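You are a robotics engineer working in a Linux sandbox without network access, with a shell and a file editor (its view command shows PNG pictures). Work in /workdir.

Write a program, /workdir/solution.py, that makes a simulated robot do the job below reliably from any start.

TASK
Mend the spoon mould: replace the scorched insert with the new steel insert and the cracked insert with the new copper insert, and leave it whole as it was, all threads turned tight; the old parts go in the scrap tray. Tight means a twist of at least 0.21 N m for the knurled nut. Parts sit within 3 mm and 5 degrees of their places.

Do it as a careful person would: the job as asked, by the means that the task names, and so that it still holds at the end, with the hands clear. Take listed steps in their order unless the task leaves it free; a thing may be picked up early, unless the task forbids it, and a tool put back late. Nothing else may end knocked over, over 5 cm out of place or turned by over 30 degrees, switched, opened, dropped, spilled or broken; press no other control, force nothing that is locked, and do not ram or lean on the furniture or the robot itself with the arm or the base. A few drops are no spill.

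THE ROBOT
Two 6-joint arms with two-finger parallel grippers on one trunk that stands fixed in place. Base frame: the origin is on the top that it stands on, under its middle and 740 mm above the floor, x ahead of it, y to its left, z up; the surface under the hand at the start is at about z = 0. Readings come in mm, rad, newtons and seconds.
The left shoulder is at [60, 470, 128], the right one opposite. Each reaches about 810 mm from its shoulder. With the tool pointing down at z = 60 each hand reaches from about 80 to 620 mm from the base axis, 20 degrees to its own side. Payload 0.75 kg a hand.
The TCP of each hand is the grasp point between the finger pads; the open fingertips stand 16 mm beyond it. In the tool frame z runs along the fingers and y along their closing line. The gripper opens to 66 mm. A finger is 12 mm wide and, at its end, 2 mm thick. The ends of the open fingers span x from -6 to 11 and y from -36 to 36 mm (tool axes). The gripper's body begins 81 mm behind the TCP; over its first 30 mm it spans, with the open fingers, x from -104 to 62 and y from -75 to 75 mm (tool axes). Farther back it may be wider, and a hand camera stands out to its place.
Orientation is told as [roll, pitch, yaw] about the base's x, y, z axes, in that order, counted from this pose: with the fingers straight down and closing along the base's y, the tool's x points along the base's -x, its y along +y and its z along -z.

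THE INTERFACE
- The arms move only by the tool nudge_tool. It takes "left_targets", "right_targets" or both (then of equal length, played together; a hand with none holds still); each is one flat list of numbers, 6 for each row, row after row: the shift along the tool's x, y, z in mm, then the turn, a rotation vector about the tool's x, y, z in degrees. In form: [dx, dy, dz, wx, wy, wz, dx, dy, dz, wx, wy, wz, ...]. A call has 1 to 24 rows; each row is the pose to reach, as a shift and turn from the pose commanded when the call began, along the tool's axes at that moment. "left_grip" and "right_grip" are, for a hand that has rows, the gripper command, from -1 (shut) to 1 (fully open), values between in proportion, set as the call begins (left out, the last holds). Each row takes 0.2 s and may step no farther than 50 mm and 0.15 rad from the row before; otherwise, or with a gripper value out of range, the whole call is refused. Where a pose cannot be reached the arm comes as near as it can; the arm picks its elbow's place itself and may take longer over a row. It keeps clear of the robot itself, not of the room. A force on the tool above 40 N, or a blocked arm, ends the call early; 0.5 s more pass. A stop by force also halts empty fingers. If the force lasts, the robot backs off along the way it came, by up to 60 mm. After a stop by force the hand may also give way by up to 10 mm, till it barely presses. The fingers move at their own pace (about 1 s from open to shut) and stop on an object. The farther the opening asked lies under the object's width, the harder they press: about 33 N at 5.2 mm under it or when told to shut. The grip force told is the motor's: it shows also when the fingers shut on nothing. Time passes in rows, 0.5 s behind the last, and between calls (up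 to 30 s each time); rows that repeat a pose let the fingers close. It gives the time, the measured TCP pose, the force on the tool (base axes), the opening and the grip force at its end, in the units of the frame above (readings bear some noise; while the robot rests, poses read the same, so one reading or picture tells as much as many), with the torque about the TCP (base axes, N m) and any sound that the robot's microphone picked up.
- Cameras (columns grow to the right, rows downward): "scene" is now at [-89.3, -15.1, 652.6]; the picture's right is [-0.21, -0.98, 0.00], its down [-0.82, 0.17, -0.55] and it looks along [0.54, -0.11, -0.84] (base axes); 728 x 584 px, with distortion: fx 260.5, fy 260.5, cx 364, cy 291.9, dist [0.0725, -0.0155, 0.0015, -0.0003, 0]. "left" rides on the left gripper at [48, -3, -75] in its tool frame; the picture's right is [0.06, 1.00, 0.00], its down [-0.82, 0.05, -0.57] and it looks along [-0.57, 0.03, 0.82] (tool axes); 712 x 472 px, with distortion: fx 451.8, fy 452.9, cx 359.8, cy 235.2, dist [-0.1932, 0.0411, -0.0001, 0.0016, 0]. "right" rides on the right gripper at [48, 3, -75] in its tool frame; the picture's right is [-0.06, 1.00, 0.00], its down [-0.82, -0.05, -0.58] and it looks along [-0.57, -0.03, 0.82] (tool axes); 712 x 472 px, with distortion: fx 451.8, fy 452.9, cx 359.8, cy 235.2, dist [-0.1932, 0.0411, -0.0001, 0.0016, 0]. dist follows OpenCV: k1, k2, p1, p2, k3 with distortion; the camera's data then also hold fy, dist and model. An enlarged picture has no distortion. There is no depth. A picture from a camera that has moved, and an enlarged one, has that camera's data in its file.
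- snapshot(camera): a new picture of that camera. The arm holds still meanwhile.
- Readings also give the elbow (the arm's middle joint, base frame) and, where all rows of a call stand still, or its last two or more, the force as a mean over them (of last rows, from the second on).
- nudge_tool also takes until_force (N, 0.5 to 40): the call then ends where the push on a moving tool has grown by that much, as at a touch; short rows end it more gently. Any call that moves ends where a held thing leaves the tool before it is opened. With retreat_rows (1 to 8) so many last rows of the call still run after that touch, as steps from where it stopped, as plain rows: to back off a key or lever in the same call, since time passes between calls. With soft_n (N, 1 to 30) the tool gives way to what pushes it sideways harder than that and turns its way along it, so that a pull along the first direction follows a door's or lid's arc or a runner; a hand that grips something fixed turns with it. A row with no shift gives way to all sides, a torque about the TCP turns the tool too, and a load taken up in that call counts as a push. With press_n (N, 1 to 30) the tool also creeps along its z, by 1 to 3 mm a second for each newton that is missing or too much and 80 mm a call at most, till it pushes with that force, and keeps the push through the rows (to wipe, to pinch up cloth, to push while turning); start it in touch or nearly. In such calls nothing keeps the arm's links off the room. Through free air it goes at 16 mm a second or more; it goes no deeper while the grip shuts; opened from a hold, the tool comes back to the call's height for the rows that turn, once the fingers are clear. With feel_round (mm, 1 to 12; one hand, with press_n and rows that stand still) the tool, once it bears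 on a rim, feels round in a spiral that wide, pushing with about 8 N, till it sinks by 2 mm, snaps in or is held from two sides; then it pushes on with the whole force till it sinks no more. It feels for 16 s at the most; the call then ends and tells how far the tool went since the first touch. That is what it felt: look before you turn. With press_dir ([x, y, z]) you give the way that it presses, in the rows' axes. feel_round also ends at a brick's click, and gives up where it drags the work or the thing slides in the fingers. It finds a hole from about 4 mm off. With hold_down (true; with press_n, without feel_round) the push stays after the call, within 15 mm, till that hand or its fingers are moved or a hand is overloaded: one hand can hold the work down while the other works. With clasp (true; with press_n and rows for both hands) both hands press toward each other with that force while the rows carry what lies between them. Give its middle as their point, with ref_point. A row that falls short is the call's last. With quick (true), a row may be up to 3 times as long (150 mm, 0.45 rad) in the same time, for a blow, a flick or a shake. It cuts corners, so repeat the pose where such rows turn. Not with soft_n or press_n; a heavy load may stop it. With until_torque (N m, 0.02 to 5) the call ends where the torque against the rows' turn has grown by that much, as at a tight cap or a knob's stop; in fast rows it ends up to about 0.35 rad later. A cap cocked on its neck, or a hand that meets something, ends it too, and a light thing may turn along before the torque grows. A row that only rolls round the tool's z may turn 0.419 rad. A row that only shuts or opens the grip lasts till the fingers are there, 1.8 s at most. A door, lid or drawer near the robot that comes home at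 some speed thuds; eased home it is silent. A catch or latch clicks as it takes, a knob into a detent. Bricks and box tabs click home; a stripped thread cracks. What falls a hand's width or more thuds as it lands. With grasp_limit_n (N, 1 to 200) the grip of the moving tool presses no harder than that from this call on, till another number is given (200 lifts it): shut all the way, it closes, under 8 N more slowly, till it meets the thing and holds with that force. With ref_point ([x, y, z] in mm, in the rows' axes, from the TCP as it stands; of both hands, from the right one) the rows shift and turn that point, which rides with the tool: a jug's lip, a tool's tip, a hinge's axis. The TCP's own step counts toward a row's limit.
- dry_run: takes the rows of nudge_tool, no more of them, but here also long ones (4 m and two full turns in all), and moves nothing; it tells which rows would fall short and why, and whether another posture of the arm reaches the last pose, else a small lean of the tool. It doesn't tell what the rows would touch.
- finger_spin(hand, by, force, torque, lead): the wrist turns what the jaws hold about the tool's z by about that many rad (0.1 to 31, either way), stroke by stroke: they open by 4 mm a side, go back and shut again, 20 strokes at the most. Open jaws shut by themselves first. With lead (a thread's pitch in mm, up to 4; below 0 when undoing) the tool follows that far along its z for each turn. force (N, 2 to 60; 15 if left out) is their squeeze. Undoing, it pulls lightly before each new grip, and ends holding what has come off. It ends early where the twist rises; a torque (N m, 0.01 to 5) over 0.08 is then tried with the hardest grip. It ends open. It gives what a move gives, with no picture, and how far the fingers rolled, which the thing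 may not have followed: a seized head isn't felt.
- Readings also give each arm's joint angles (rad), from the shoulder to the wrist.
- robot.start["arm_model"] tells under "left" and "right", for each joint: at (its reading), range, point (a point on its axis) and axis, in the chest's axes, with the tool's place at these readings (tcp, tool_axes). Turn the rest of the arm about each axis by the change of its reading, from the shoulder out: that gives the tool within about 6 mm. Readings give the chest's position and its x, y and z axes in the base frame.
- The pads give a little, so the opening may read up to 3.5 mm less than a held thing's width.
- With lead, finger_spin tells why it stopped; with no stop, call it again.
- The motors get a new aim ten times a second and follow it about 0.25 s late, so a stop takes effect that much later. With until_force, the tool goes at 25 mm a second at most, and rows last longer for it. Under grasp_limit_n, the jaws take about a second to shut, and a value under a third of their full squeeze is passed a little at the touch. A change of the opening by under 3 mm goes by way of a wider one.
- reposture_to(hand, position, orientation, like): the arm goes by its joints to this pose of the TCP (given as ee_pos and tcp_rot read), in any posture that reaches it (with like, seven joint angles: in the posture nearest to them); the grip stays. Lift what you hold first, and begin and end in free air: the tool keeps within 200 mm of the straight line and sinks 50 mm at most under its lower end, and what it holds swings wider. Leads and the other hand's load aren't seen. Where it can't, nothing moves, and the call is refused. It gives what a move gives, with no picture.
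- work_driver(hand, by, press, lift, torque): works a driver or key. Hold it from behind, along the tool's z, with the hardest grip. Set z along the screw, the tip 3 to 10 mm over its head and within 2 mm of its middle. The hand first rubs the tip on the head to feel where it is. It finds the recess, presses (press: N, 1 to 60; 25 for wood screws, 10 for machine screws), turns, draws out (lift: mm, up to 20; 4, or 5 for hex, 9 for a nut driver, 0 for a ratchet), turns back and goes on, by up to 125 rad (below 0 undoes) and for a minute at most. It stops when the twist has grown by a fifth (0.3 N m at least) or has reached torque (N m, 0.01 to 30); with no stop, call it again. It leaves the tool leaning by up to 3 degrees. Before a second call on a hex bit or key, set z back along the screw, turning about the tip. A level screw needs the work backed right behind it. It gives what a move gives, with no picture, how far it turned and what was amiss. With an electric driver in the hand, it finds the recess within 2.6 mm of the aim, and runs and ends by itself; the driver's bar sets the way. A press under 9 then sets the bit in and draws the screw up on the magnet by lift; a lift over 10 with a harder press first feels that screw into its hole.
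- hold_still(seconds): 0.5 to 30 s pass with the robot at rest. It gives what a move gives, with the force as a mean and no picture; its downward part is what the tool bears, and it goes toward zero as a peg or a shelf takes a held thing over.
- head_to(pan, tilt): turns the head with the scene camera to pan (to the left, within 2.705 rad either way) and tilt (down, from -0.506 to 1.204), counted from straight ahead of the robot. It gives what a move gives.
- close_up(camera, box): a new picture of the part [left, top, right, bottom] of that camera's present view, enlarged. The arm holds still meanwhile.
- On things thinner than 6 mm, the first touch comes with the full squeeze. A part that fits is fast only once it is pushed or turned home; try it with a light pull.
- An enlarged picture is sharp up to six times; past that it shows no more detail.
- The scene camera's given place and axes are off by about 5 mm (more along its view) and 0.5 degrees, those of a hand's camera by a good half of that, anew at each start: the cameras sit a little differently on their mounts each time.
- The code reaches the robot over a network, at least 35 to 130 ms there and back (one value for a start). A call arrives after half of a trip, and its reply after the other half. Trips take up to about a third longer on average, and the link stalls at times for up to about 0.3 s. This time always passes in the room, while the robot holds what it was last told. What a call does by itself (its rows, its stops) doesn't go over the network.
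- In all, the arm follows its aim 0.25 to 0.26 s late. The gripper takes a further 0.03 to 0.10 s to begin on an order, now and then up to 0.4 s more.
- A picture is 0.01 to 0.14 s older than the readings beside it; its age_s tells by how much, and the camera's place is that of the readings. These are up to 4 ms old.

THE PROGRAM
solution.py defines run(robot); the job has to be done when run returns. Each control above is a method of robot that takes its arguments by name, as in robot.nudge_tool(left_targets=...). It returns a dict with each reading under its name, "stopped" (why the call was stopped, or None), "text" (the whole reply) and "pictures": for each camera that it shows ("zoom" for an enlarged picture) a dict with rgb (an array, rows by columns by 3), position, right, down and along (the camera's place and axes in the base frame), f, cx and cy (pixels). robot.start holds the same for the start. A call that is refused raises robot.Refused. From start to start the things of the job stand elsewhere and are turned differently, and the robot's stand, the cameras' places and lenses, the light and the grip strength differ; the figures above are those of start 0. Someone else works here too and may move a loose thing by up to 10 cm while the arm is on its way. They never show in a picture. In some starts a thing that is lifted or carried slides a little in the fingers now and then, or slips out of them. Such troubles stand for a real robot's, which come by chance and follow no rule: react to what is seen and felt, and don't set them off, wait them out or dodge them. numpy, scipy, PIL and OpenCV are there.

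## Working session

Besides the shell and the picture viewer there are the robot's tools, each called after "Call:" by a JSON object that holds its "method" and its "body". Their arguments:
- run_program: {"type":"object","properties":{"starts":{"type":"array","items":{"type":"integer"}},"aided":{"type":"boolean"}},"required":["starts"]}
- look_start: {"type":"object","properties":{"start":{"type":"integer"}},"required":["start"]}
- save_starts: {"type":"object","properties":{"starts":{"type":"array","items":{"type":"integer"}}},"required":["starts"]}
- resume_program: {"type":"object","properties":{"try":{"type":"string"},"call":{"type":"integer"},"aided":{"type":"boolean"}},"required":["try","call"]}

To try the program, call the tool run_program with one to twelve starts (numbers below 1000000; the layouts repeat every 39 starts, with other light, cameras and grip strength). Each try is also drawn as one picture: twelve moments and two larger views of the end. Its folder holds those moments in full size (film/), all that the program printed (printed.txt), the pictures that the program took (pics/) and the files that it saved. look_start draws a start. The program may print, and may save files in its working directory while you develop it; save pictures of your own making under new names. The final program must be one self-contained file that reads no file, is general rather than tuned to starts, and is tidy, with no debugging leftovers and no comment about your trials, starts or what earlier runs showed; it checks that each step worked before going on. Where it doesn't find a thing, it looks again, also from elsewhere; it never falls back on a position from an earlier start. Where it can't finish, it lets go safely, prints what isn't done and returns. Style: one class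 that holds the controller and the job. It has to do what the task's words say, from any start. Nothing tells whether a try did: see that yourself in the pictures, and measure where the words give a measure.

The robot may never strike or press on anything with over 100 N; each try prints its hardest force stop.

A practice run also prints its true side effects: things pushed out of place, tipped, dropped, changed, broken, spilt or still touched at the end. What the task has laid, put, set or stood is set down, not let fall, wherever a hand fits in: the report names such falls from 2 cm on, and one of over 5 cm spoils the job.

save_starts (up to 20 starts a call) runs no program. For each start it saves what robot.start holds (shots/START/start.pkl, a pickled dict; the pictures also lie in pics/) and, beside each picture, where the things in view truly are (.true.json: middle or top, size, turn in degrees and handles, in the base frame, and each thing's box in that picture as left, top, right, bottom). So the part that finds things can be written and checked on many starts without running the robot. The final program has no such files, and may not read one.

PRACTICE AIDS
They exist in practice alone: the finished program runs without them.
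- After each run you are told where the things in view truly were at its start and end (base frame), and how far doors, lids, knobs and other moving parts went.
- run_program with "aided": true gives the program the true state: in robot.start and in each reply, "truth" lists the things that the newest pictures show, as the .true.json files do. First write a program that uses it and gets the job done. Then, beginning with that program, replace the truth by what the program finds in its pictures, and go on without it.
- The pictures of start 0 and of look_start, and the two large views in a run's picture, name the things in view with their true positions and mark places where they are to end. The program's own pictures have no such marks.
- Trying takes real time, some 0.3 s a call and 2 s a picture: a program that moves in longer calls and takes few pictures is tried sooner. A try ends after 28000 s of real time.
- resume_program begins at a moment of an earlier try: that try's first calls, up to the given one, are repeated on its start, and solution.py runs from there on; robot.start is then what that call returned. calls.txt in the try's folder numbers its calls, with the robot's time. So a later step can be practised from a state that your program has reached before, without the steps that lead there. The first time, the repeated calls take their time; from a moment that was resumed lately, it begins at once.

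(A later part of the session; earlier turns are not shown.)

```bash
cd /workdir; ls; ls runs | tail -5; wc -l src/*.py; cat src/a_vision.py
```

```text
dev
m.png
pics
runs
shots
solution.py
src
start0
023_start4
023_start5
023_start7
023_start8
023_start9
  455 src/a_vision.py
  145 src/b_arm.py
  133 src/c_parts.py
  189 src/d_control.py
  560 src/e_job.py
 1482 total
"""Mends the spoon mould: opens it, changes both inserts and closes it again.

Lengths are in mm and poses are 4 x 4 matrices in the base frame. Things are found by fitting
wire models of them to the edges in the camera pictures. The mould is the reference: each look
at it corrects where the cameras and hands are taken to be.
"""
from types import SimpleNamespace

import cv2
import numpy as np
from scipy.spatial.transform import Rotation

IDENTITY = np.eye(4)
DIRECTIONS = 12


# ---------------------------------------------------------------- poses

def pose(position=(0, 0, 0), rotation=IDENTITY[:3, :3]):
    result = np.eye(4)
    result[:3, :3], result[:3, 3] = rotation, position
    return result


def shift(x=0, y=0, z=0):
    return pose((x, y, z))


def turn(axis, degrees):
    return pose(rotation=Rotation.from_euler(axis, degrees, degrees=True).as_matrix())


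def inverse(place):
    return pose(-place[:3, :3].T @ place[:3, 3], place[:3, :3].T)


def moved(place, points):
    return np.asarray(points, float) @ place[:3, :3].T + place[:3, 3]


def twists(vectors):
    """Poses from rows of shift and rotation vector."""
    result = np.tile(IDENTITY, (len(vectors), 1, 1))
    result[:, :3, :3] = Rotation.from_rotvec(vectors[:, 3:]).as_matrix()
    result[:, :3, 3] = vectors[:, :3]
    return result


def rotation_vector(place):
    return Rotation.from_matrix(place[:3, :3]).as_rotvec()


def difference(goal, place):
    """Shift and rotation vector from a pose to a goal, in the axes that both are given in."""
    return np.r_[goal[:3, 3] - place[:3, 3], rotation_vector(goal @ inverse(place))]


def yaw_of(place):
    return np.degrees(np.arctan2(place[1, 0], place[0, 0]))


def tilt_of(place):
    return np.degrees(np.arccos(np.clip(place[2, 2], -1, 1)))


def level(place, z):
    """The same place and heading, lying flat at height z."""
    return shift(place[0, 3], place[1, 3], z) @ turn("z", yaw_of(place))


# ---------------------------------------------------------------- wire models

def polyline(corners, z, closed=True):
    points = [(x, y, z) for x, y in corners]
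    return list(zip(points, points[1:] + points[:1] if closed else points[1:]))


def rectangle(length, width, x=0):
    return [(x + i * length / 2, j * width / 2) for i, j in ((-1, -1), (1, -1), (1, 1), (-1, 1))]


def circle(radius, x=0, sides=24):
    angles = np.arange(sides) * 2 * np.pi / sides
    return list(zip(x + radius * np.cos(angles), radius * np.sin(angles)))


def prism(corners, low, high):
    uprights = [((x, y, low), (x, y, high)) for x, y in corners]
    return polyline(corners, low) + polyline(corners, high) + uprights


def model(lines, boxes=(), posts=(), drums=()):
    """Points and directions along the edges of a thing, and the solids that can hide edges.

    Boxes are (length, width, low, high, x, y). Drums and posts are upright cylinders given as
    (radius, low, high, x); of a post the outline counts as an edge as well.
    """
    points, steps = [], []
    for start, end in np.array(lines, float):
        count = max(1, round(np.linalg.norm(end - start) / 1.2))
        points.append(start + np.outer((np.arange(count) + 0.5) / count, end - start))
        steps.append(np.tile((end - start) / count, (count, 1)))
    return SimpleNamespace(points=np.vstack(points), steps=np.vstack(steps), boxes=boxes,
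                           posts=posts, cylinders=[*posts, *drums])


def bolster_model():
    lines = prism(rectangle(250, 90), 0, 21) + prism(rectangle(180, 63), 21, 29)
    for side in (-1, 1):
        lines += polyline(rectangle(73.6, 44, 43 * side), 29)
        lines += polyline(circle(4, 102 * side, 12), 21) + polyline(circle(3, 102 * side, 12), 79.5)
    return model(lines, boxes=[(250, 90, 0, 21, 0, 0), (180, 63, 21, 29, 0, 0)],
                 posts=[(4, 21, 78.5, -102), (4, 21, 78.5, 102)])


def insert_model():
    """The spoon's bowl lies toward +x."""
    angles = np.radians(np.linspace(-147.4, 147.4, 30))
    cavity = [*zip(5.3 + 20.5 * np.cos(angles), 13 * np.sin(angles)), (-26, 4.5), (-26, -4.5)]
    lines = prism(rectangle(72, 42), 0, 7) + prism(rectangle(64, 34), 7, 23) + polyline(cavity, 23)
    return model(lines, boxes=[(72, 42, 0, 7, 0, 0), (64, 34, 7, 23, 0, 0)])


def frame_model():
    lines, boxes = prism(rectangle(240, 56), 0, 16), [(20.3, 56, 0, 16, 0, 0)]
    for side in (-1, 1):
        lines += prism(rectangle(65.7, 36.1, 43 * side), 0, 16)
        lines += polyline(circle(4.75, 102 * side, 16), 16)
        boxes += [(44.15, 56, 0, 16, 97.925 * side, 0), (240, 9.95, 0, 16, 0, 23.025 * side)]
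    return model(lines, boxes)


def plate_model():
    lines = prism(rectangle(240, 56), 0, 16)
    for radius, z in ((21, 16), (21, 19.7), (11, 19.7), (11, 25), (6, 25)):
        lines += polyline(circle(radius, sides=36), z)
    for side in (-1, 1):
        lines += polyline(circle(4.75, 102 * side, 16), 16)
    return model(lines, [(240, 56, 0, 16, 0, 0)], posts=[(21, 16, 19.7, 0), (11, 19.7, 25, 0)])


def nut_model():
    lines = polyline(circle(14.7, sides=36), 5) + polyline(circle(14.7, sides=36), 17)
    return model(lines + polyline(circle(4.3, sides=16), 17), drums=[(14.4, 5, 17, 0)])


def tray_model():
    lines, boxes = [], []
    for side in (-1, 1):
        for inset, z in ((0, 30), (3, 30), (0, 0)):
            x, y = side * (65 - inset), side * (85 - inset)
            lines += [((x, -73, z), (x, 73, z)), ((-53, y, z), (53, y, z))]
        boxes += [(3, 170, 0, 30, 63.5 * side, 0), (130, 3, 0, 30, 0, 83.5 * side)]
    return model(lines, boxes + [(130, 170, 0, 4, 0, 0)])


def fingers_model():
    """Edges of the wide open fingers that the hand camera sees, in the tool frame."""
    lines = []
    for side in (-1, 1):
        lines += [((7.7, 33.15 * side, 16.15), (-0.7, 33.0 * side, 16.25)),
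                  ((-1.8, 33.1 * side, 15.0), (-19.1, 37.0 * side, -45)),
                  ((8.6, 35.9 * side, 15.3), (17.2, 51.5 * side, -25))]
    return model(lines)


BOLSTER, INSERT, FRAME, PLATE = bolster_model(), insert_model(), frame_model(), plate_model()
NUT, TRAY, FINGERS = nut_model(), tray_model(), fingers_model()
BOARD = model(polyline(rectangle(620, 190), 6))
GRIPPER = SimpleNamespace(boxes=[(50, 110, -81, 16, 0, 0), (200, 150, -250, -66, -20, 0)], cylinders=[])


def hides(shape, points, eye):
    """Which points the solids of a shape hide from the eye, all in the shape's frame."""
    skin = 0.15
    rays = eye - points
    rays[np.abs(rays) < 1e-9] = 1e-9
    hidden = np.zeros(len(points), bool)
    for length, width, low, high, x, y in shape.boxes:
        near = ([x - length / 2 + skin, y - width / 2 + skin, low] - points) / rays
        far = ([x + length / 2 - skin, y + width / 2 - skin, high - skin] - points) / rays
        hidden |= (np.maximum(np.minimum(near, far).max(1), 1e-4)
                   < np.minimum(np.maximum(near, far).min(1), 1))
    for radius, low, high, x in shape.cylinders:
        offset = points[:, :2] - [x, 0]
        a, b = (rays[:, :2] ** 2).sum(1), (offset * rays[:, :2]).sum(1)
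        root = np.sqrt(np.maximum(b * b - a * ((offset ** 2).sum(1) - (radius - skin) ** 2), 0))
        near, far = (low - points[:, 2]) / rays[:, 2], (high - skin - points[:, 2]) / rays[:, 2]
        enter = np.maximum((-b - root) / a, np.minimum(near, far))
        leave = np.minimum((root - b) / a, np.maximum(near, far))
        hidden |= np.maximum(enter, 1e-4) < np.minimum(leave, 1)
    return hidden


def visible_edges(pieces, eye, screens=()):
    """Edge points and directions of placed shapes that neither they nor the screens hide."""
    points, steps = [], []
    for shape, place in pieces:
        points.append(moved(place, shape.points))
        steps.append(shape.steps @ place[:3, :3].T)
        for radius, low, high, x in shape.posts:
            toward = moved(inverse(place), eye)[:2] - [x, 0]
            spread = np.arccos(min(1, radius / np.linalg.norm(toward)))
            for angle in np.arctan2(toward[1], toward[0]) + np.array([-spread, spread]):
                side = [(x + radius * np.cos(angle), radius * np.sin(angle), z)
                        for z in np.arange(low + 0.5, high)]
                points.append(moved(place, side))
                steps.append(np.tile(place[:3, 2], (len(side), 1)))
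    points, steps = np.vstack(points), np.vstack(steps)
    for shape, place in [*pieces, *screens]:
        seen = ~hides(shape, moved(inverse(place), points), moved(inverse(place), eye))
        points, steps = points[seen], steps[seen]
    return points, steps


# ---------------------------------------------------------------- pictures

def make_view(picture):
    axes = np.array([picture["right"], picture["down"], picture["along"]]).T
    height, width = picture["rgb"].shape[:2]
    return SimpleNamespace(
        rgb=picture["rgb"], width=width, height=height, masked=np.zeros((height, width), bool),
        focal=np.array([picture["f"], picture.get("fy", picture["f"])]),
        centre=np.array([picture["cx"], picture["cy"]]),
        lens=np.array(picture.get("dist", np.zeros(5)), float),
        pose=pose(picture["position"], Rotation.from_matrix(axes).as_matrix()))


def project(view, points):
    """Pixels of points given in the camera's frame."""
    depth = np.maximum(points[..., 2], 1.0)
    x, y = points[..., 0] / depth, points[..., 1] / depth
    k1, k2, p1, p2, k3 = view.lens
    r2 = np.minimum(x * x + y * y, 2.5)
    gain = 1 + r2 * (k1 + r2 * (k2 + r2 * k3))
    return np.stack([x * gain + 2 * p1 * x * y + p2 * (r2 + 2 * x * x),
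                     y * gain + p1 * (r2 + 2 * y * y) + 2 * p2 * x * y], -1) * view.focal + view.centre


def pixels_of(view, points):
    return project(view, moved(inverse(view.pose), points))


def on_plane(view, pixels, z):
    """Where pixels of a picture lie on the level plane at height z."""
    rays = cv2.undistortPoints(((pixels - view.centre) / view.focal)[None], np.eye(3), view.lens)
    rays = np.c_[rays.reshape(-1, 2), np.ones(len(pixels))] @ view.pose[:3, :3].T
    return view.pose[:2, 3] + rays[:, :2] * (z - view.pose[2, 3]) / np.minimum(rays[:, 2:], -1e-3)


def mask_fingers(view, mount, opening):
    outline = np.array([(-23.8, 6.4, -45), (-12.6, 3.3, -14.4), (-1.4, 0.1, 16.2), (8.5, 0.1, 16.2),
                        (8.5, 2.2, 16.2), (12.6, 11, -4.4), (16.8, 19.9, -25)])
    mask = np.zeros(view.masked.shape, np.uint8)
    for side in (-1, 1):
        pixels = project(view, moved(inverse(mount), (outline + [0, opening / 2, 0]) * [1, side, 1]))
        border = view.width / 2 + side * (view.width / 2 + 50)
        corners = np.vstack([pixels, (border, pixels[-1, 1] - 15), (border, view.height + 50)])
        cv2.fillPoly(mask, [np.round(corners).astype(np.int32)], 1)
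    view.masked = cv2.dilate(mask, np.ones((7, 7), np.uint8)) > 0


def find_edges(view):
    """Adds the picture's edge points and, by direction, a map of the one nearest to each pixel."""
    image = cv2.GaussianBlur(255 * (view.rgb.astype(np.float32) / 255) ** 0.7, (0, 0), 1.0)
    gx, gy = cv2.Scharr(image, cv2.CV_32F, 1, 0) / 32, cv2.Scharr(image, cv2.CV_32F, 0, 1) / 32
    xx, xy, yy = (gx * gx).sum(2), (gx * gy).sum(2), (gy * gy).sum(2)
    slope = np.sqrt(((xx + yy) / 2 + np.hypot((xx - yy) / 2, xy)) / 3)
    xx, xy, yy = (cv2.GaussianBlur(part, (0, 0), 1.0) for part in (xx, xy, yy))
    angle = 0.5 * np.arctan2(2 * xy, xx - yy)
    nx, ny = np.cos(angle), np.sin(angle)
    rows, columns = np.indices(slope.shape, np.float32)
    behind, ahead = (cv2.remap(slope, columns + side * nx, rows + side * ny, cv2.INTER_LINEAR,
                               borderMode=cv2.BORDER_REPLICATE) for side in (-1, 1))
    floor = max(1.1, 3 * np.median(slope))
    ridge = (slope > floor) & (slope >= ahead) & (slope > behind) & ~view.masked
    _, labels, stats, _ = cv2.connectedComponentsWithStats(ridge.astype(np.uint8))
    ridge &= stats[labels, cv2.CC_STAT_AREA] >= 6
    rows, columns = np.nonzero(ridge)
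    peak = 0.5 * (behind - ahead)[ridge] / ((behind + ahead - 2 * slope)[ridge] - 1e-6)
    view.normals = np.c_[nx[ridge], ny[ridge]]
    view.edges = np.c_[columns, rows] + peak[:, None] * view.normals
    view.strength = np.sqrt(np.minimum(slope[ridge] / (4 * floor), 1))
    view.nearest = np.zeros((DIRECTIONS, *slope.shape), np.int32)
    for index in range(DIRECTIONS):
        off = (angle[ridge] - index * np.pi / DIRECTIONS + np.pi / 2) % np.pi - np.pi / 2
        chosen = np.flatnonzero(np.abs(off) < np.radians(18))
        if len(chosen):
            seeds = np.ones(slope.shape, np.uint8)
            seeds[rows[chosen], columns[chosen]] = 0
            _, labels = cv2.distanceTransformWithLabels(seeds, cv2.DIST_L2, 5,
                                                        labelType=cv2.DIST_LABEL_PIXEL)
            view.nearest[index] = chosen[np.clip(labels - 1, 0, len(chosen) - 1)]
    return view


def colour_mask(view, colour):
    hue, saturation, value = cv2.split(cv2.cvtColor(cv2.blur(view.rgb, (3, 3)), cv2.COLOR_RGB2HSV))
    if colour == "black":
        return value < 0.5 * np.median(value)
    if colour == "grey":
        return saturation < 60
    low, high, least = {"blue": (96, 124, 90), "green": (55, 92, 55), "red": (-10, 8, 120),
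                        "copper": (4, 19, 50), "brown": (5, 26, 65)}[colour]
    return ((hue.astype(int) - low) % 180 <= high - low) & (saturation > least) & (value > 25)


def colour_share(view, colour, place, size):
    """How much of the middle of the top face of a box of that size has the colour."""
    grid = np.mgrid[-0.38:0.38:19j, -0.34:0.34:9j].reshape(2, -1).T
    pixels = pixels_of(view, moved(place, np.c_[grid, np.ones(len(grid))] * size)).round().astype(int)
    columns, rows = np.clip(pixels, 0, [view.width - 1, view.height - 1]).T
    return colour_mask(view, colour)[rows, columns].mean()


# ---------------------------------------------------------------- fitting models to pictures

def direction_index(vectors):
    angles = np.arctan2(vectors[..., 1], vectors[..., 0])
    return np.round(angles * DIRECTIONS / np.pi).astype(int) % DIRECTIONS


def thin_out(view, points, steps, count, margin):
    """At most about so many of the edge points, spread evenly over the picture."""
    pixels = project(view, points)
    lengths = np.linalg.norm(project(view, points + steps) - pixels, axis=1)
    inside = (pixels > -margin) & (pixels < np.array([view.width, view.height]) + margin)
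    run = np.cumsum(lengths * (inside.all(1) & (points[:, 2] > 20)))
    keep = np.diff(np.floor(np.r_[0, run] / max(2, run.max(initial=0) / count))) > 0
    return points[keep], steps[keep]


def match(view, motions, points, steps):
    """Pairs the edge points, after each of the motions, with like edges of the picture."""
    rotations = motions[:, :3, :3].transpose(0, 2, 1)
    points = points @ rotations + motions[:, None, :3, 3]
    pixels = project(view, points)
    along = project(view, points + 0.2 * steps @ rotations) - pixels
    along /= np.linalg.norm(along, axis=-1, keepdims=True) + 1e-12
    across = np.stack([-along[..., 1], along[..., 0]], -1)
    columns = np.clip(np.round(pixels[..., 0]).astype(int), 0, view.width - 1)
    rows = np.clip(np.round(pixels[..., 1]).astype(int), 0, view.height - 1)
    seen = ((columns > 2) & (columns < view.width - 3) & (rows > 2) & (rows < view.height - 3)
            & ~view.masked[rows, columns])
    partner = view.nearest[direction_index(across), rows, columns]
    offset = view.edges[partner] - pixels
    miss = (offset * across).sum(-1)
    distance2 = miss ** 2 + np.maximum(np.abs((offset * along).sum(-1)) - 1, 0) ** 2
    return SimpleNamespace(points=points, pixels=pixels, across=across, miss=miss, seen=seen,
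                           distance2=distance2, weight=view.strength[partner] * seen)


def fit(view, pieces, pivot, spread, screens=(), tries=2000):
    """The motion that best lays placed shapes onto the picture's edges, and its score (0 to 1).

    The motion is expected to be of the size of spread: three shifts along, and three turns in
    degrees about, the axes of the pivot. Screens are placed shapes that may hide the pieces.
    """
    to_camera = inverse(view.pose)
    axes = to_camera @ pivot
    spread = np.r_[spread[:3], np.radians(spread[3:])]

    def motions(guesses):
        return axes @ twists(guesses * spread) @ inverse(axes)

    def edges(guess, count, margin):
        motion = view.pose @ motions(guess[None])[0] @ to_camera
        points, steps = visible_edges([(shape, motion @ place) for shape, place in pieces],
                                      view.pose[:3, 3], screens)
        back = to_camera @ inverse(motion)
        return thin_out(view, moved(back, points), steps @ back[:3, :3].T, count, margin)

    def agreement(pairs, width):
        seen = pairs.seen.sum(1)
        total = (pairs.weight * np.exp(-pairs.distance2 / (2 * width ** 2))).sum(1)
        return total / np.maximum(seen, max(20, 0.7 * np.median(seen)))

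    def improve(guesses, points, steps, widths):
        for width in widths:
            pairs = match(view, motions(guesses), points, steps)
            slopes = np.stack([((project(view, pairs.points + 0.01 * axis) - pairs.pixels)
                                * pairs.across).sum(-1) * 100 for axis in axes[:3, :3].T], -1)
            levers = (pairs.points - axes[:3, 3]) @ axes[:3, :3] - (guesses * spread)[:, None, :3]
            jacobian = np.concatenate([slopes, np.cross(levers, slopes)], -1) * spread
            weight = pairs.weight / (width + pairs.distance2 / width) ** 2 * min(1, 80 / len(points))
            weighted = (jacobian * weight[..., None]).transpose(0, 2, 1)
            pull = weighted @ pairs.miss[..., None] - guesses[..., None]
            guesses = guesses + np.linalg.solve(weighted @ jacobian + np.eye(6), pull)[..., 0]
        scores = agreement(pairs, 1.3)
        best = np.argmax(scores - 0.002 * (guesses ** 2).sum(1))
        return guesses[best], scores[best]

    points, steps = edges(np.zeros(6), 320, 40)
    if len(points) < 20 or not len(view.edges):
        return IDENTITY, 0.0
    guesses = np.random.default_rng(0).normal(size=(tries, 6))
    guesses[0] = 0
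    rough = np.concatenate([agreement(match(view, motions(batch), points[::2], steps[::2]), 5)
                            for batch in np.array_split(guesses, 1 + tries // 1000)])
    guesses = guesses[np.r_[0, np.argsort(-rough)[:min(30, tries // 20)]]]
    guess, _ = improve(guesses, points, steps, (6, 5, 4, 3, 3, 2.5, 2, 2, 1.5, 1.5, 1.2, 1.2))
    points, steps = edges(guess, 1200, 40)
    if len(points) < 20:
        return IDENTITY, 0.0
    guess, score = improve(guess[None], points, steps, (2, 1.5, 1.2, 1, 1, 0.8, 0.8, 0.8))
    return view.pose @ motions(guess[None])[0] @ to_camera, score


def sweep(view, shape, top, floor, colour, count):
    """Rough poses, best first, of a shape that lies flat near the height floor.

    Its edges at the height top are slid and turned over those edges of the picture that border
    on the colour.
    """
    on_top = np.abs(shape.points[:, 2] - top) < 0.1
    every = max(1, on_top.sum() // 70)
    points, steps = shape.points[on_top][::every], shape.steps[on_top][::every]
    radius = np.linalg.norm(points[:, :2], axis=1).max()
    cell = max(1.5, radius / 50)
    near = cv2.dilate(colour_mask(view, colour).astype(np.uint8), np.ones((7, 7), np.uint8))
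    chosen = near[tuple(np.clip(view.edges.astype(int), 0, None).T[::-1])] > 0
    spots = on_plane(view, view.edges, floor + top)
    along = on_plane(view, view.edges + view.normals[:, ::-1] * [1, -1], floor + top) - spots
    chosen &= (spots > [-100, -620]).all(1) & (spots < [620, 520]).all(1)
    if not chosen.any():
        return []
    spots, directions = spots[chosen], direction_index(along[chosen])
    border = int(radius / cell) + 2
    origin = spots.min(0) - border * cell
    cells = np.round((spots - origin) / cell).astype(int)
    size = cells.max(0) + border + 1
    closeness = []
    for index in range(DIRECTIONS):
        seeds = np.ones(size, np.uint8)
        seeds[tuple(cells[(directions - index + 1) % DIRECTIONS <= 2].T)] = 0
        closeness.append(np.exp(-np.minimum(cv2.distanceTransform(seeds, cv2.DIST_L2, 3), 9) ** 2 / 3))
    inner = size - 2 * border
    best, best_yaw = np.zeros(inner, np.float32), np.zeros(inner)
    for yaw in np.arange(0, 360 if shape is INSERT else 180, np.degrees(2 * cell / radius)):
        rotation = turn("z", yaw)
        corners = np.round(moved(rotation, points)[:, :2] / cell).astype(int) + border
        total = np.zeros(inner, np.float32)
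        for (i, j), index in zip(corners, direction_index(moved(rotation, steps))):
            total += closeness[index][i:i + inner[0], j:j + inner[1]]
        best_yaw[total > best] = yaw
        best = np.maximum(best, total)
    found = []
    for _ in range(count):
        i, j = np.unravel_index(np.argmax(best), best.shape)
        if best[i, j] < 0.3 * len(points):
            break
        found.append(shift(*(origin + (np.array([i, j]) + border) * cell), floor)
                     @ turn("z", best_yaw[i, j]))
        cv2.circle(best, (int(j), int(i)), int(20 / cell), 0, -1)
    return found
```

```bash
cd /workdir; cat src/b_arm.py src/c_parts.py
```

```text
# ---------------------------------------------------------------- the arms

JOINTS = [0, 1, 3, 4, 5, 6]
SLACK = np.array([2.7, 15.5, 6.0, 2.0, 2.8, 3.2]) / 1000
SCATTER = np.array([1.2, 2.0, 2.0, 2.5, 3.0, 4.0]) / 1000
DOUBT = np.r_[np.radians([0.6, 0.5, 0.6, 1.8, 1.5, 2.4]), 4, 4, 1.5]
STILL = 0.0003
ROLL_LIMIT = 2.92
HAND_LENGTH, WRIST_REACH, TRAVEL_HEIGHT = 200, 588, 132
POINTING_DOWN = turn("y", 180)
FROM_ABOVE = turn("x", 180)


def make_arm(side, start):
    """An arm's kinematics, with room for what is learnt about it while it works."""
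    links, chest = start["arm_model"][side], np.array(start["chest position"])
    axes = np.array(links["axis"])[JOINTS]
    sign = 1 if side == "left" else -1
    camera = np.array([[0.0598 * sign, 0.9982, 0], [-0.8169, 0.0489 * sign, -0.5746],
                       [-0.5736, 0.0343 * sign, 0.8184]]).T
    pivots = np.array(links["point"])[JOINTS] + chest
    tool_axes = Rotation.from_matrix(np.array(links["tool_axes"]).T).as_matrix()
    return SimpleNamespace(
        side=side, zero=np.array(links["at"])[JOINTS], limits=np.array(links["range"])[JOINTS],
        axes=axes / np.linalg.norm(axes, axis=1)[:, None], pivots=pivots, shoulder=pivots[1],
        tool=pose(links["tcp"] + chest, tool_axes),
        mount=pose((47.65, -2.9 * sign, -75.6), Rotation.from_matrix(camera).as_matrix()),
        rest=shift(300, 440 * sign, 220) @ POINTING_DOWN,
        aim=None, angles=None, sag=np.zeros(6), slack=SLACK.copy(),
        empty_sag=None, bias=np.zeros(6), offset=np.zeros(3), calibrated=False, sighted=False,
        resting=False, held=None, in_hand=None)


def forward(arm, angles):
    """The tool's pose and its Jacobian at these joint angles."""
    rotations = Rotation.from_rotvec(arm.axes * (angles - arm.zero)[:, None]).as_matrix()
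    place, axes, pivots = IDENTITY, [], []
    for axis, pivot, rotation in zip(arm.axes, arm.pivots, rotations):
        axes.append(place[:3, :3] @ axis)
        pivots.append(moved(place, pivot))
        place = place @ pose(pivot - rotation @ pivot, rotation)
    place = place @ arm.tool
    return place, np.hstack([np.cross(axes, place[:3, 3] - np.array(pivots)), axes]).T


def solve(arm, goal, angles):
    """The joint angles near the given ones that bring the tool to the goal."""
    for _ in range(40):
        place, jacobian = forward(arm, angles)
        step = np.linalg.lstsq(jacobian, difference(goal, place), rcond=None)[0]
        angles = angles + step * min(1, 0.4 / (np.abs(step).max() + 1e-12))
        if np.abs(step).max() < 1e-5:
            break
    return angles


def wrist_roll(arm, hands):
    """The bearing of upright hands from the shoulder, and their turn from the wrist's middle."""
    toward = hands[..., :2, 3] - arm.shoulder[:2]
    bearing = np.arctan2(toward[..., 1], toward[..., 0])
    return bearing, (np.arctan2(hands[..., 1, 0], hands[..., 0, 0]) - bearing) % (2 * np.pi) - np.pi


def posture(arm, goal):
    """Joint angles for a goal, with the elbow up and the wrist's roll within half a turn."""
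    bearing, roll = wrist_roll(arm, goal)
    seed = np.array([bearing * arm.axes[0, 2], 0.3, 1.5, 0, 1.3, roll * np.sign(arm.axes[5, 2])])
    angles = solve(arm, goal, seed)
    angles[5] = (angles[5] + np.pi) % (2 * np.pi) - np.pi
    return angles


def leaned(arm, goal):
    """The goal, with the tool leaning outward as far as the arm needs to reach it."""
    for _ in range(40):
        toward = arm.shoulder - moved(goal, (0, 0, -HAND_LENGTH))
        if np.linalg.norm(toward) < WRIST_REACH:
            break
        axis = np.cross(toward, goal[:3, 2])
        lean = Rotation.from_rotvec(axis / np.linalg.norm(axis) * 0.01).as_matrix()
        goal = pose(goal[:3, 3], lean @ goal[:3, :3])
    return goal


def distance_from(arm, places):
    return np.linalg.norm(places[..., :2, 3] - arm.shoulder[:2], axis=-1)


def best_step(slopes, miss):
    """The step of joints that promises the least miss, given that any joint that moves scatters."""
    options = []
    for choice in range(1, 64):
        chosen = (choice >> np.arange(6)) % 2 > 0
        step = np.zeros(6)
        step[chosen] = np.linalg.lstsq(slopes[:, chosen], miss, rcond=0.01)[0]
        cost = ((miss - slopes @ step) ** 2).sum() + 0.5 * ((slopes * SCATTER * chosen) ** 2).sum()
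        options.append((cost, choice, step))
    return min(options)[2]


def hand_at(arm, angles):
    return shift(*arm.offset) @ forward(arm, angles)[0]


def in_reach(arm, hand):
    """A pose of the hand in the arm's own terms, leaning if it has to."""
    return leaned(arm, shift(*-arm.offset) @ hand)


def off_mast(hand):
    """The nearest pose at which the gripper can turn without meeting the head's mast."""
    distance = np.linalg.norm(hand[:2, 3])
    return shift(*(hand[:2, 3] * max(0, 200 / distance - 1))) @ hand


def plan(arm, goals, pace):
    """Joint angles that take the hand along straight lines through the goals, pace apart."""
    path = [arm.angles]
    for goal in goals:
        goal = in_reach(arm, goal)
        first, last = path[-1], posture(arm, goal)
        start, slopes = forward(arm, first)
        line, way = goal[:3, 3] - start[:3, 3], last - first
        count = np.ceil(max(np.linalg.norm(line) / pace, np.linalg.norm(slopes[3:] @ way) / 0.1, 0.1))
        shares = np.arange(1, count + 1) / count
        if count > 2 and pace > 10:
            shares = np.r_[0.3 / count, shares[:-1], 1 - 0.4 / count, 1 - 0.1 / count, 1]
        for share in shares:
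            between = first + share * way
            place = pose(start[:3, 3] + share * line, forward(arm, between)[0][:3, :3])
            path.append(solve(arm, leaned(arm, place), between))
    return path[1:]


def shoulder_step(arm, angles, rise):
    """The turn of the shoulder alone that raises the tool by that much."""
    return np.eye(6)[1] * rise / forward(arm, angles)[1][2, 1]


def poised(arm, hand, height):
    """The pose above a hand's pose from which the shoulder alone brings it down there."""
    angles = posture(arm, in_reach(arm, hand))
    return hand_at(arm, angles + shoulder_step(arm, angles, height))


# ---------------------------------------------------------------- the parts and room for them

BOARD_TOP, TRAY_FLOOR = 6, 4
TABLE_VIEWS = [((240, -70, 0), 480), ((270, 130, 0), 300), ((240, -260, 0), 300)]
PITCH, THREAD_LENGTH = 1.25, 7.5
SNUG, TIGHT = 0.3, 0.6
STROKE = PITCH * ROLL_LIMIT / np.pi
AMPLE_ROOM = 25


def make_part(name, shape, colour, seat=None):
    """A loose thing; one with a seat, given in the mould's frame, starts out in it.

    Its entry is the height over the seat at which it first meets the mould.
    """
    size, width, grip, entry = next(values for kind, *values in (
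        (NUT, (30, 30, 17), 29, (0, 0, 19), 18.6), (INSERT, (72, 42, 23), 34, (-3, 0, 26), 7),
        (PLATE, (240, 56, 16), 56, (-3, 0, 19.5), 34.6), (FRAME, (240, 56, 16), 56, (-3, 0, 19.5), 50.6),
        (TRAY, (130, 170, 30), 0, (0, 0, 0), 0)) if kind is shape)
    return SimpleNamespace(
        name=name, shape=shape, colour=colour, size=np.array(size, float), width=width, entry=entry,
        opening=min(66, width + 14), grip=shift(*grip) @ FROM_ABOVE, seat=seat,
        seated=seat is not None, place=None, spot=None, arm=None)


def footprint(part):
    x, y = np.meshgrid(*(np.linspace(-side / 2, side / 2, 2 + int(side / 22)) for side in part.size[:2]))
    return np.c_[x.ravel(), y.ravel(), np.zeros(x.size)]


def hand_outline(opening):
    """Points on the outside of the gripper, in the tool frame."""
    fingers = [(x, opening / 2 + 2 + 0.43 * (16 - z), z) for x in (-6, 11) for z in (16, 6, -6, -20)]
    points = np.array(fingers + [(x, opening / 2 + 42, -30) for x in (-25, 25)]
                      + [(-35, 75, -81), (35, 75, -81), (62, 20, -66), (-80, 25, -81), (-125, 25, -81)])
    return np.vstack([points, points * [1, -1, 1]])


def obstacle(place, half, top, radius=0):
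    """An upright block of that half size, grown all round by the radius."""
    return SimpleNamespace(place=level(place, 0), half=np.array(half), top=top, radius=radius)


def blocks_of(part, place):
    """The room that a part takes up, and that which the fingers need beside it."""
    top = place[2, 3] + part.size[2]
    if part.shape is NUT:
        return [obstacle(place, (0, 0), top, 28)]
    return [obstacle(place, part.size[:2] / 2, top), obstacle(place, (12, part.opening / 2 + 10), top)]


def gap(points, block):
    """Level distance of points from an obstacle; below zero within it."""
    beyond = np.abs((points[..., :2] - block.place[:2, 3]) @ block.place[:2, :2]) - block.half
    outside = np.linalg.norm(np.maximum(beyond, 0), axis=-1)
    return outside + np.minimum(beyond.max(-1), 0) - block.radius


def placed(places, points):
    return points @ places[:, :3, :3].transpose(0, 2, 1) + places[:, None, :3, 3]


def clearance(places, points, blocks):
    """For each of the places, how far these points of a thing stay from the obstacles."""
    points = placed(places, points)
    room = np.full(len(places), np.inf)
    for block in blocks:
        room = np.minimum(room, np.where(points[..., 2] < block.top + 6, gap(points, block), np.inf).min(1))
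    return room


def hand_room(arm, hands, opening, blocks):
    """By how much the hand, at each of the poses, is within reach and clear of the obstacles."""
    distance = distance_from(arm, hands)
    spare_roll = 100 * (ROLL_LIMIT - np.abs(wrist_roll(arm, hands)[1]))
    return np.min([3 * (570 - distance), distance - 170, spare_roll,
                   clearance(hands, hand_outline(opening), blocks)], axis=0)


def free_spots(part, holds, blocks, board):
    """Places where the part lies flat and each (arm, grip) can hold it, and the room they leave."""
    x, y, yaw = (values.ravel() for values in np.mgrid[0:420:10, -380:300:10, 0:360:15])
    spots = twists(np.c_[x, y, 0 * x, 0 * x, 0 * x, np.radians(yaw)])
    spots = spots[(clearance(spots, np.zeros((1, 3)), blocks) > part.size[1] / 2)
                  & np.all([distance_from(arm, spots) < 570 for arm, _ in holds], axis=0)]
    points = placed(spots, footprint(part))
    off_board = gap(points, obstacle(board, (310, 95), BOARD_TOP))
    room = np.minimum(np.maximum(off_board.min(1), -off_board.max(1)) + 5, points[..., 0].min(1) + 30)
    spots[:, 2, 3] = BOARD_TOP * (off_board.max(1) < 0)
    spots, room = spots[room > 12], room[room > 12]
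    room = np.minimum(room, clearance(spots, footprint(part), blocks))
    spots, room = spots[room > 0], room[room > 0]
    for arm, grip in holds:
        room = np.minimum(room, hand_room(arm, spots @ grip, part.opening, blocks))
    return spots[room > 0], np.minimum(room[room > 0], AMPLE_ROOM)


def effort(spots, place):
    """A small cost for carrying a part far, or turning it much, from a place to the spots."""
    turning = 1 - spots[:, :2, 0] @ place[:2, 0]
    return 0.015 * np.linalg.norm(spots[:, :2, 3] - place[:2, 3], axis=1) + 0.5 * turning


def best_pair(part, spots, room, place):
    """Two of the spots that leave the most room for two like parts, and that room."""
    costs = effort(spots, place)
    order = np.argsort(costs - room)[:6000]
    spots, room, costs = spots[order], room[order], costs[order]
    best = -np.inf, None, None, 0
    for first in range(0, len(spots), 1 + len(spots) // 120):
        apart = clearance(spots, footprint(part), blocks_of(part, spots[first]))
        both = np.minimum(np.minimum(room, room[first]), apart + 5)
        worth = both - costs - costs[first]
        second = np.argmax(worth)
        if worth[second] > best[0]:
            best = worth[second], spots[first], spots[second], both[second]
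    return best[1:]


def fixed_obstacles(arms, mould, tray, board):
    """The robot, the mould, the tray and the leaflet that leans behind the board."""
    back = np.sign(board[0, 1])
    return [obstacle(IDENTITY, (0, 0), 700, 55), *(obstacle(pose(arm.shoulder), (0, 0), 300, 100) for arm in arms),
            obstacle(mould, (125, 45), 30), obstacle(mould, (120, 28), 86), obstacle(tray, (65, 85), 36),
            obstacle(board @ shift(y=back * 300), (310, 200), 0),
            obstacle(board @ shift(y=back * 380), (310, 200), 300)]


def require(condition, trouble):
    if not condition:
        raise RuntimeError(trouble)
```

```bash
cd /workdir; cat -n src/d_control.py
```

```text
     1	
     2	
     3	class MouldMender:
     4	    """The controller of both arms and the job that they do."""
     5	
     6	    def __init__(self, robot):
     7	        self.robot, self.readings = robot, robot.start
     8	        self.left, self.right = self.arms = [make_arm(side, robot.start) for side in ("left", "right")]
     9	        for arm in self.arms:
    10	            arm.aim, arm.angles = self.reading(arm), self.joint_angles(arm)
    11	        self.head, self.head_fix = None, IDENTITY
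    12	        self.mould = self.board = None
    13	        self.tray = make_part("scrap tray", TRAY, "red")
    14	        self.nuts = [make_part(f"{side} nut", NUT, "black", shift(x, 0, 61) @ turn("z", outward))
    15	                     for side, x, outward in (("left", -102, 180), ("right", 102, 0))]
    16	        self.plate = make_part("sprue plate", PLATE, "blue", shift(z=45))
    17	        self.frame = make_part("retainer frame", FRAME, "grey", shift(z=29))
    18	        self.scorched = make_part("scorched insert", INSERT, "brown", shift(-43, 0, 22))
    19	        self.cracked = make_part("cracked insert", INSERT, "grey", shift(43, 0, 22))
    20	        self.steel = make_part("steel insert", INSERT, "grey")
    21	        self.copper = make_part("copper insert", INSERT, "copper")
    22	        self.parts = [*self.nuts, self.plate, self.frame, self.scorched, self.cracked, self.steel,
    23	                      self.copper]
    24	        self.relay = []
    25	
    26	    # ------------------------------------------------------------ where the hands are
    27	
    28	    def reading(self, arm):
    29	        rotation = Rotation.from_euler("xyz", self.readings[arm.side + "_tcp_rot"]).as_matrix()
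    30	        return pose(self.readings[arm.side + "_ee_pos"], rotation) @ POINTING_DOWN
    31	
    32	    def joint_angles(self, arm):
    33	        """The angles that go with the tool's reading, corrected by what the cameras have shown."""
    34	        told = np.array(self.readings[arm.side + "_joint angles"])[JOINTS]
    35	        return solve(arm, self.reading(arm), told) + arm.bias
    36	
    37	    def hand(self, arm):
    38	        return hand_at(arm, self.joint_angles(arm))
    39	
    40	    def opening(self, arm):
    41	        return self.readings[arm.side + "_width"]
    42	
    43	    def push(self, arm):
    44	        """How hard the hand presses down; below zero it pulls up."""
    45	        return self.readings[arm.side + "_wrist_force"][2]
    46	
    47	    def correct(self, arm, hand):
    48	        """Shares the error of the hand's pose out among the joints and the arm's stand."""
    49	        for _ in range(3):
    50	            slopes = np.hstack([forward(arm, self.joint_angles(arm))[1], np.eye(6)[:, :3]])
    51	            step = DOUBT * np.linalg.lstsq(slopes * DOUBT, difference(hand, self.hand(arm)), rcond=None)[0]
    52	            arm.bias, arm.angles, arm.offset = arm.bias + step[:6], arm.angles + step[:6], arm.offset + step[6:]
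    53	
    54	    # ------------------------------------------------------------ moving
    55	
    56	    def send(self, arm, aims, opening=None, **options):
    57	        """Commands the tool through these poses. Returns why it was stopped, if it was."""
    58	        rows = [inverse(arm.aim) @ aim for aim in aims]
    59	        options[arm.side + "_targets"] = [
    60	            float(value) for row in rows for value in (*row[:3, 3], *np.degrees(rotation_vector(row)))]
    61	        if opening is not None:
    62	            options[arm.side + "_grip"] = float(opening / 33 - 1)
    63	        self.readings = self.robot.nudge_tool(**options)
    64	        arm.aim = aims[-1]
    65	        if self.readings["stopped"]:
    66	            arm.aim, arm.angles = self.reading(arm), self.joint_angles(arm)
    67	        return self.readings["stopped"]
    68	
    69	    def drive(self, arm, path, free, opening=None):
    70	        """Takes the arm through joint angles, each command leading by the joint's sag and slack.
    71	
    72	        Both are learnt from where the arm comes to rest, but only in free air.
    73	        """
    74	        aims, heading = [], np.zeros(6)
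    75	        for angles in path:
    76	            moving = np.abs(angles - arm.angles) > STILL
    77	            heading = np.where(moving, np.sign(angles - arm.angles), heading)
    78	            arm.angles = np.where(moving, angles, arm.angles)
    79	            aims.append(forward(arm, arm.angles - arm.bias + arm.sag + arm.slack * heading)[0])
    80	        for first in range(0, len(aims), 24):
    81	            stopped = self.send(arm, aims[first:first + 24], opening)
    82	            if stopped:
    83	                raise RuntimeError(f"the {arm.side} arm was {stopped}")
    84	        if free:
    85	            reached = self.joint_angles(arm)
    86	            short = arm.angles - reached
    87	            if np.abs(short).max() > 0.06:
    88	                raise RuntimeError(f"the {arm.side} arm did not get where it was sent")
    89	            short -= 0.5 * np.clip(short, -2 * SCATTER, 2 * SCATTER)
    90	            slack = np.clip(arm.slack + 0.35 * short * heading, 0.5 * SLACK, 2 * SLACK)
    91	            arm.sag = arm.sag + short - (slack - arm.slack) * heading
    92	            arm.slack, arm.angles = slack, reached
    93	
    94	    def glide(self, arm, goal, pace=12, free=True):
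    95	        self.drive(arm, plan(arm, [goal], pace), free)
    96	
    97	    def feel(self, arm, path, lag=5, push=12):
    98	        """Steps through joint angles, up or down. Returns whether it got through.
    99	
   100	        It stops where the hand lags that far behind, or has begun to press down that much harder.
   101	        """
   102	        lightest = np.inf
   103	        for angles in path:
   104	            self.drive(arm, [angles], free=False)
   105	            behind = abs(hand_at(arm, angles)[2, 3] - self.hand(arm)[2, 3])
   106	            if behind > lag or behind > 2 and self.push(arm) > lightest + push:
   107	                return False
   108	            lightest = min(lightest, max(self.push(arm), 0))
   109	        return True
   110	
   111	    def lift(self, arm, rise):
   112	        """Takes up the hand's load with the shoulder, then raises it. Returns whether it came."""
   113	        start = self.hand(arm)
   114	        while self.hand(arm)[2, 3] < start[2, 3] + 1.5:
   115	            if self.push(arm) < -28 or hand_at(arm, arm.angles)[2, 3] > start[2, 3] + 35:
   116	                return False
   117	            self.drive(arm, [arm.angles + shoulder_step(arm, arm.angles, 3)], free=False)
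   118	        reached = self.joint_angles(arm)
   119	        arm.sag, arm.angles = arm.sag + arm.angles - reached, reached
   120	        return self.feel(arm, plan(arm, [shift(z=rise) @ start], 6), lag=14)
   121	
   122	    def relax(self, arm):
   123	        """Takes the command back to where the arm is, so that it no longer pushes."""
   124	        arm.angles = self.joint_angles(arm)
   125	        self.drive(arm, [arm.angles], free=False)
   126	
   127	    def settle(self, arm, goal, tolerance=0.55, lever=40):
   128	        """Edges the hand up to a goal in free air, moving as few of the sticky joints as it can.
   129	
   130	        The miss is taken just beyond the fingertips; a turn counts as at the end of the lever.
   131	        """
   132	        goal = in_reach(arm, goal) @ shift(z=20)
   133	        weights = np.array([1, 1, 0.3, 35, 35, lever])
   134	        for _ in range(14):
   135	            arm.angles = self.joint_angles(arm)
   136	            place, slopes = forward(arm, arm.angles)
   137	            miss = difference(goal, place @ shift(z=20)) * weights
   138	            if np.linalg.norm(miss) < tolerance:
   139	                break
   140	            slopes[:3] += np.cross(slopes[3:].T, 20 * place[:3, 2]).T
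   141	            self.drive(arm, [arm.angles + best_step(slopes * weights[:, None], miss)] * 2, free=True)
   142	
   143	    def travel(self, arm, goal, opening=None):
   144	        """Takes the hand up, over everything on the table and down to a goal."""
   145	        if goal is not arm.rest:
   146	            self.rest(self.left if arm is self.right else self.right)
   147	        arm.resting = False
   148	        here = self.hand(arm)
   149	        route = [here, goal]
   150	        if np.linalg.norm(difference(goal, here) * [1, 1, 0, 0, 0, 150]) > 25:
   151	            ends = [shift(z=max(0, TRAVEL_HEIGHT - end[2, 3])) @ end for end in route]
   152	            route[1:1] = [ends[0], off_mast(ends[0]), off_mast(ends[1]), ends[1]]
   153	        goals = [after for before, after in zip(route, route[1:]) if np.abs(after - before).max() > 1e-6]
   154	        self.drive(arm, plan(arm, goals, 30), True, opening)
   155	
   156	    def rest(self, *arms):
   157	        """Takes arms out of the way of each other and of the head's camera."""
   158	        for arm in arms:
   159	            if not arm.resting:
   160	                self.travel(arm, arm.rest)
   161	                arm.resting = True
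   162	
   163	    # ------------------------------------------------------------ taking pictures
   164	
   165	    def calibrate(self, arm):
   166	        """Finds how the hand camera sits on its mount from where it sees the open fingers."""
   167	        view = find_edges(make_view(self.robot.snapshot(camera=arm.side)["pictures"][arm.side]))
   168	        view.pose = arm.mount
   169	        motion, score = fit(view, [(FINGERS, IDENTITY)], arm.mount, (2, 2, 2, 0.3, 0.3, 0.3))
   170	        if score > 0.7:
   171	            arm.mount = inverse(motion) @ arm.mount
   172	        return score > 0.7
   173	
   174	    def glance(self, arm):
   175	        view = make_view(self.robot.snapshot(camera=arm.side)["pictures"][arm.side])
   176	        view.pose = self.hand(arm) @ arm.mount
   177	        mask_fingers(view, arm.mount, self.opening(arm))
   178	        return find_edges(view)
   179	
   180	    def scan(self, centre, reach):
   181	        """An enlarged picture, from the head, of what lies within reach of a point."""
   182	        centre = moved(inverse(self.head_fix @ self.head.pose), centre)
   183	        middle = project(self.head, centre)
   184	        half = np.array([1, 0.8]) * reach * self.head.focal / centre[2]
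   185	        middle = np.clip(middle, half, [self.head.width, self.head.height] - half)
   186	        box = [int(round(value)) for value in (*(middle - half), *(middle + half))]
   187	        view = make_view(self.robot.close_up(camera="scene", box=box)["pictures"]["zoom"])
   188	        view.pose = self.head_fix @ view.pose
   189	        return find_edges(view)
```

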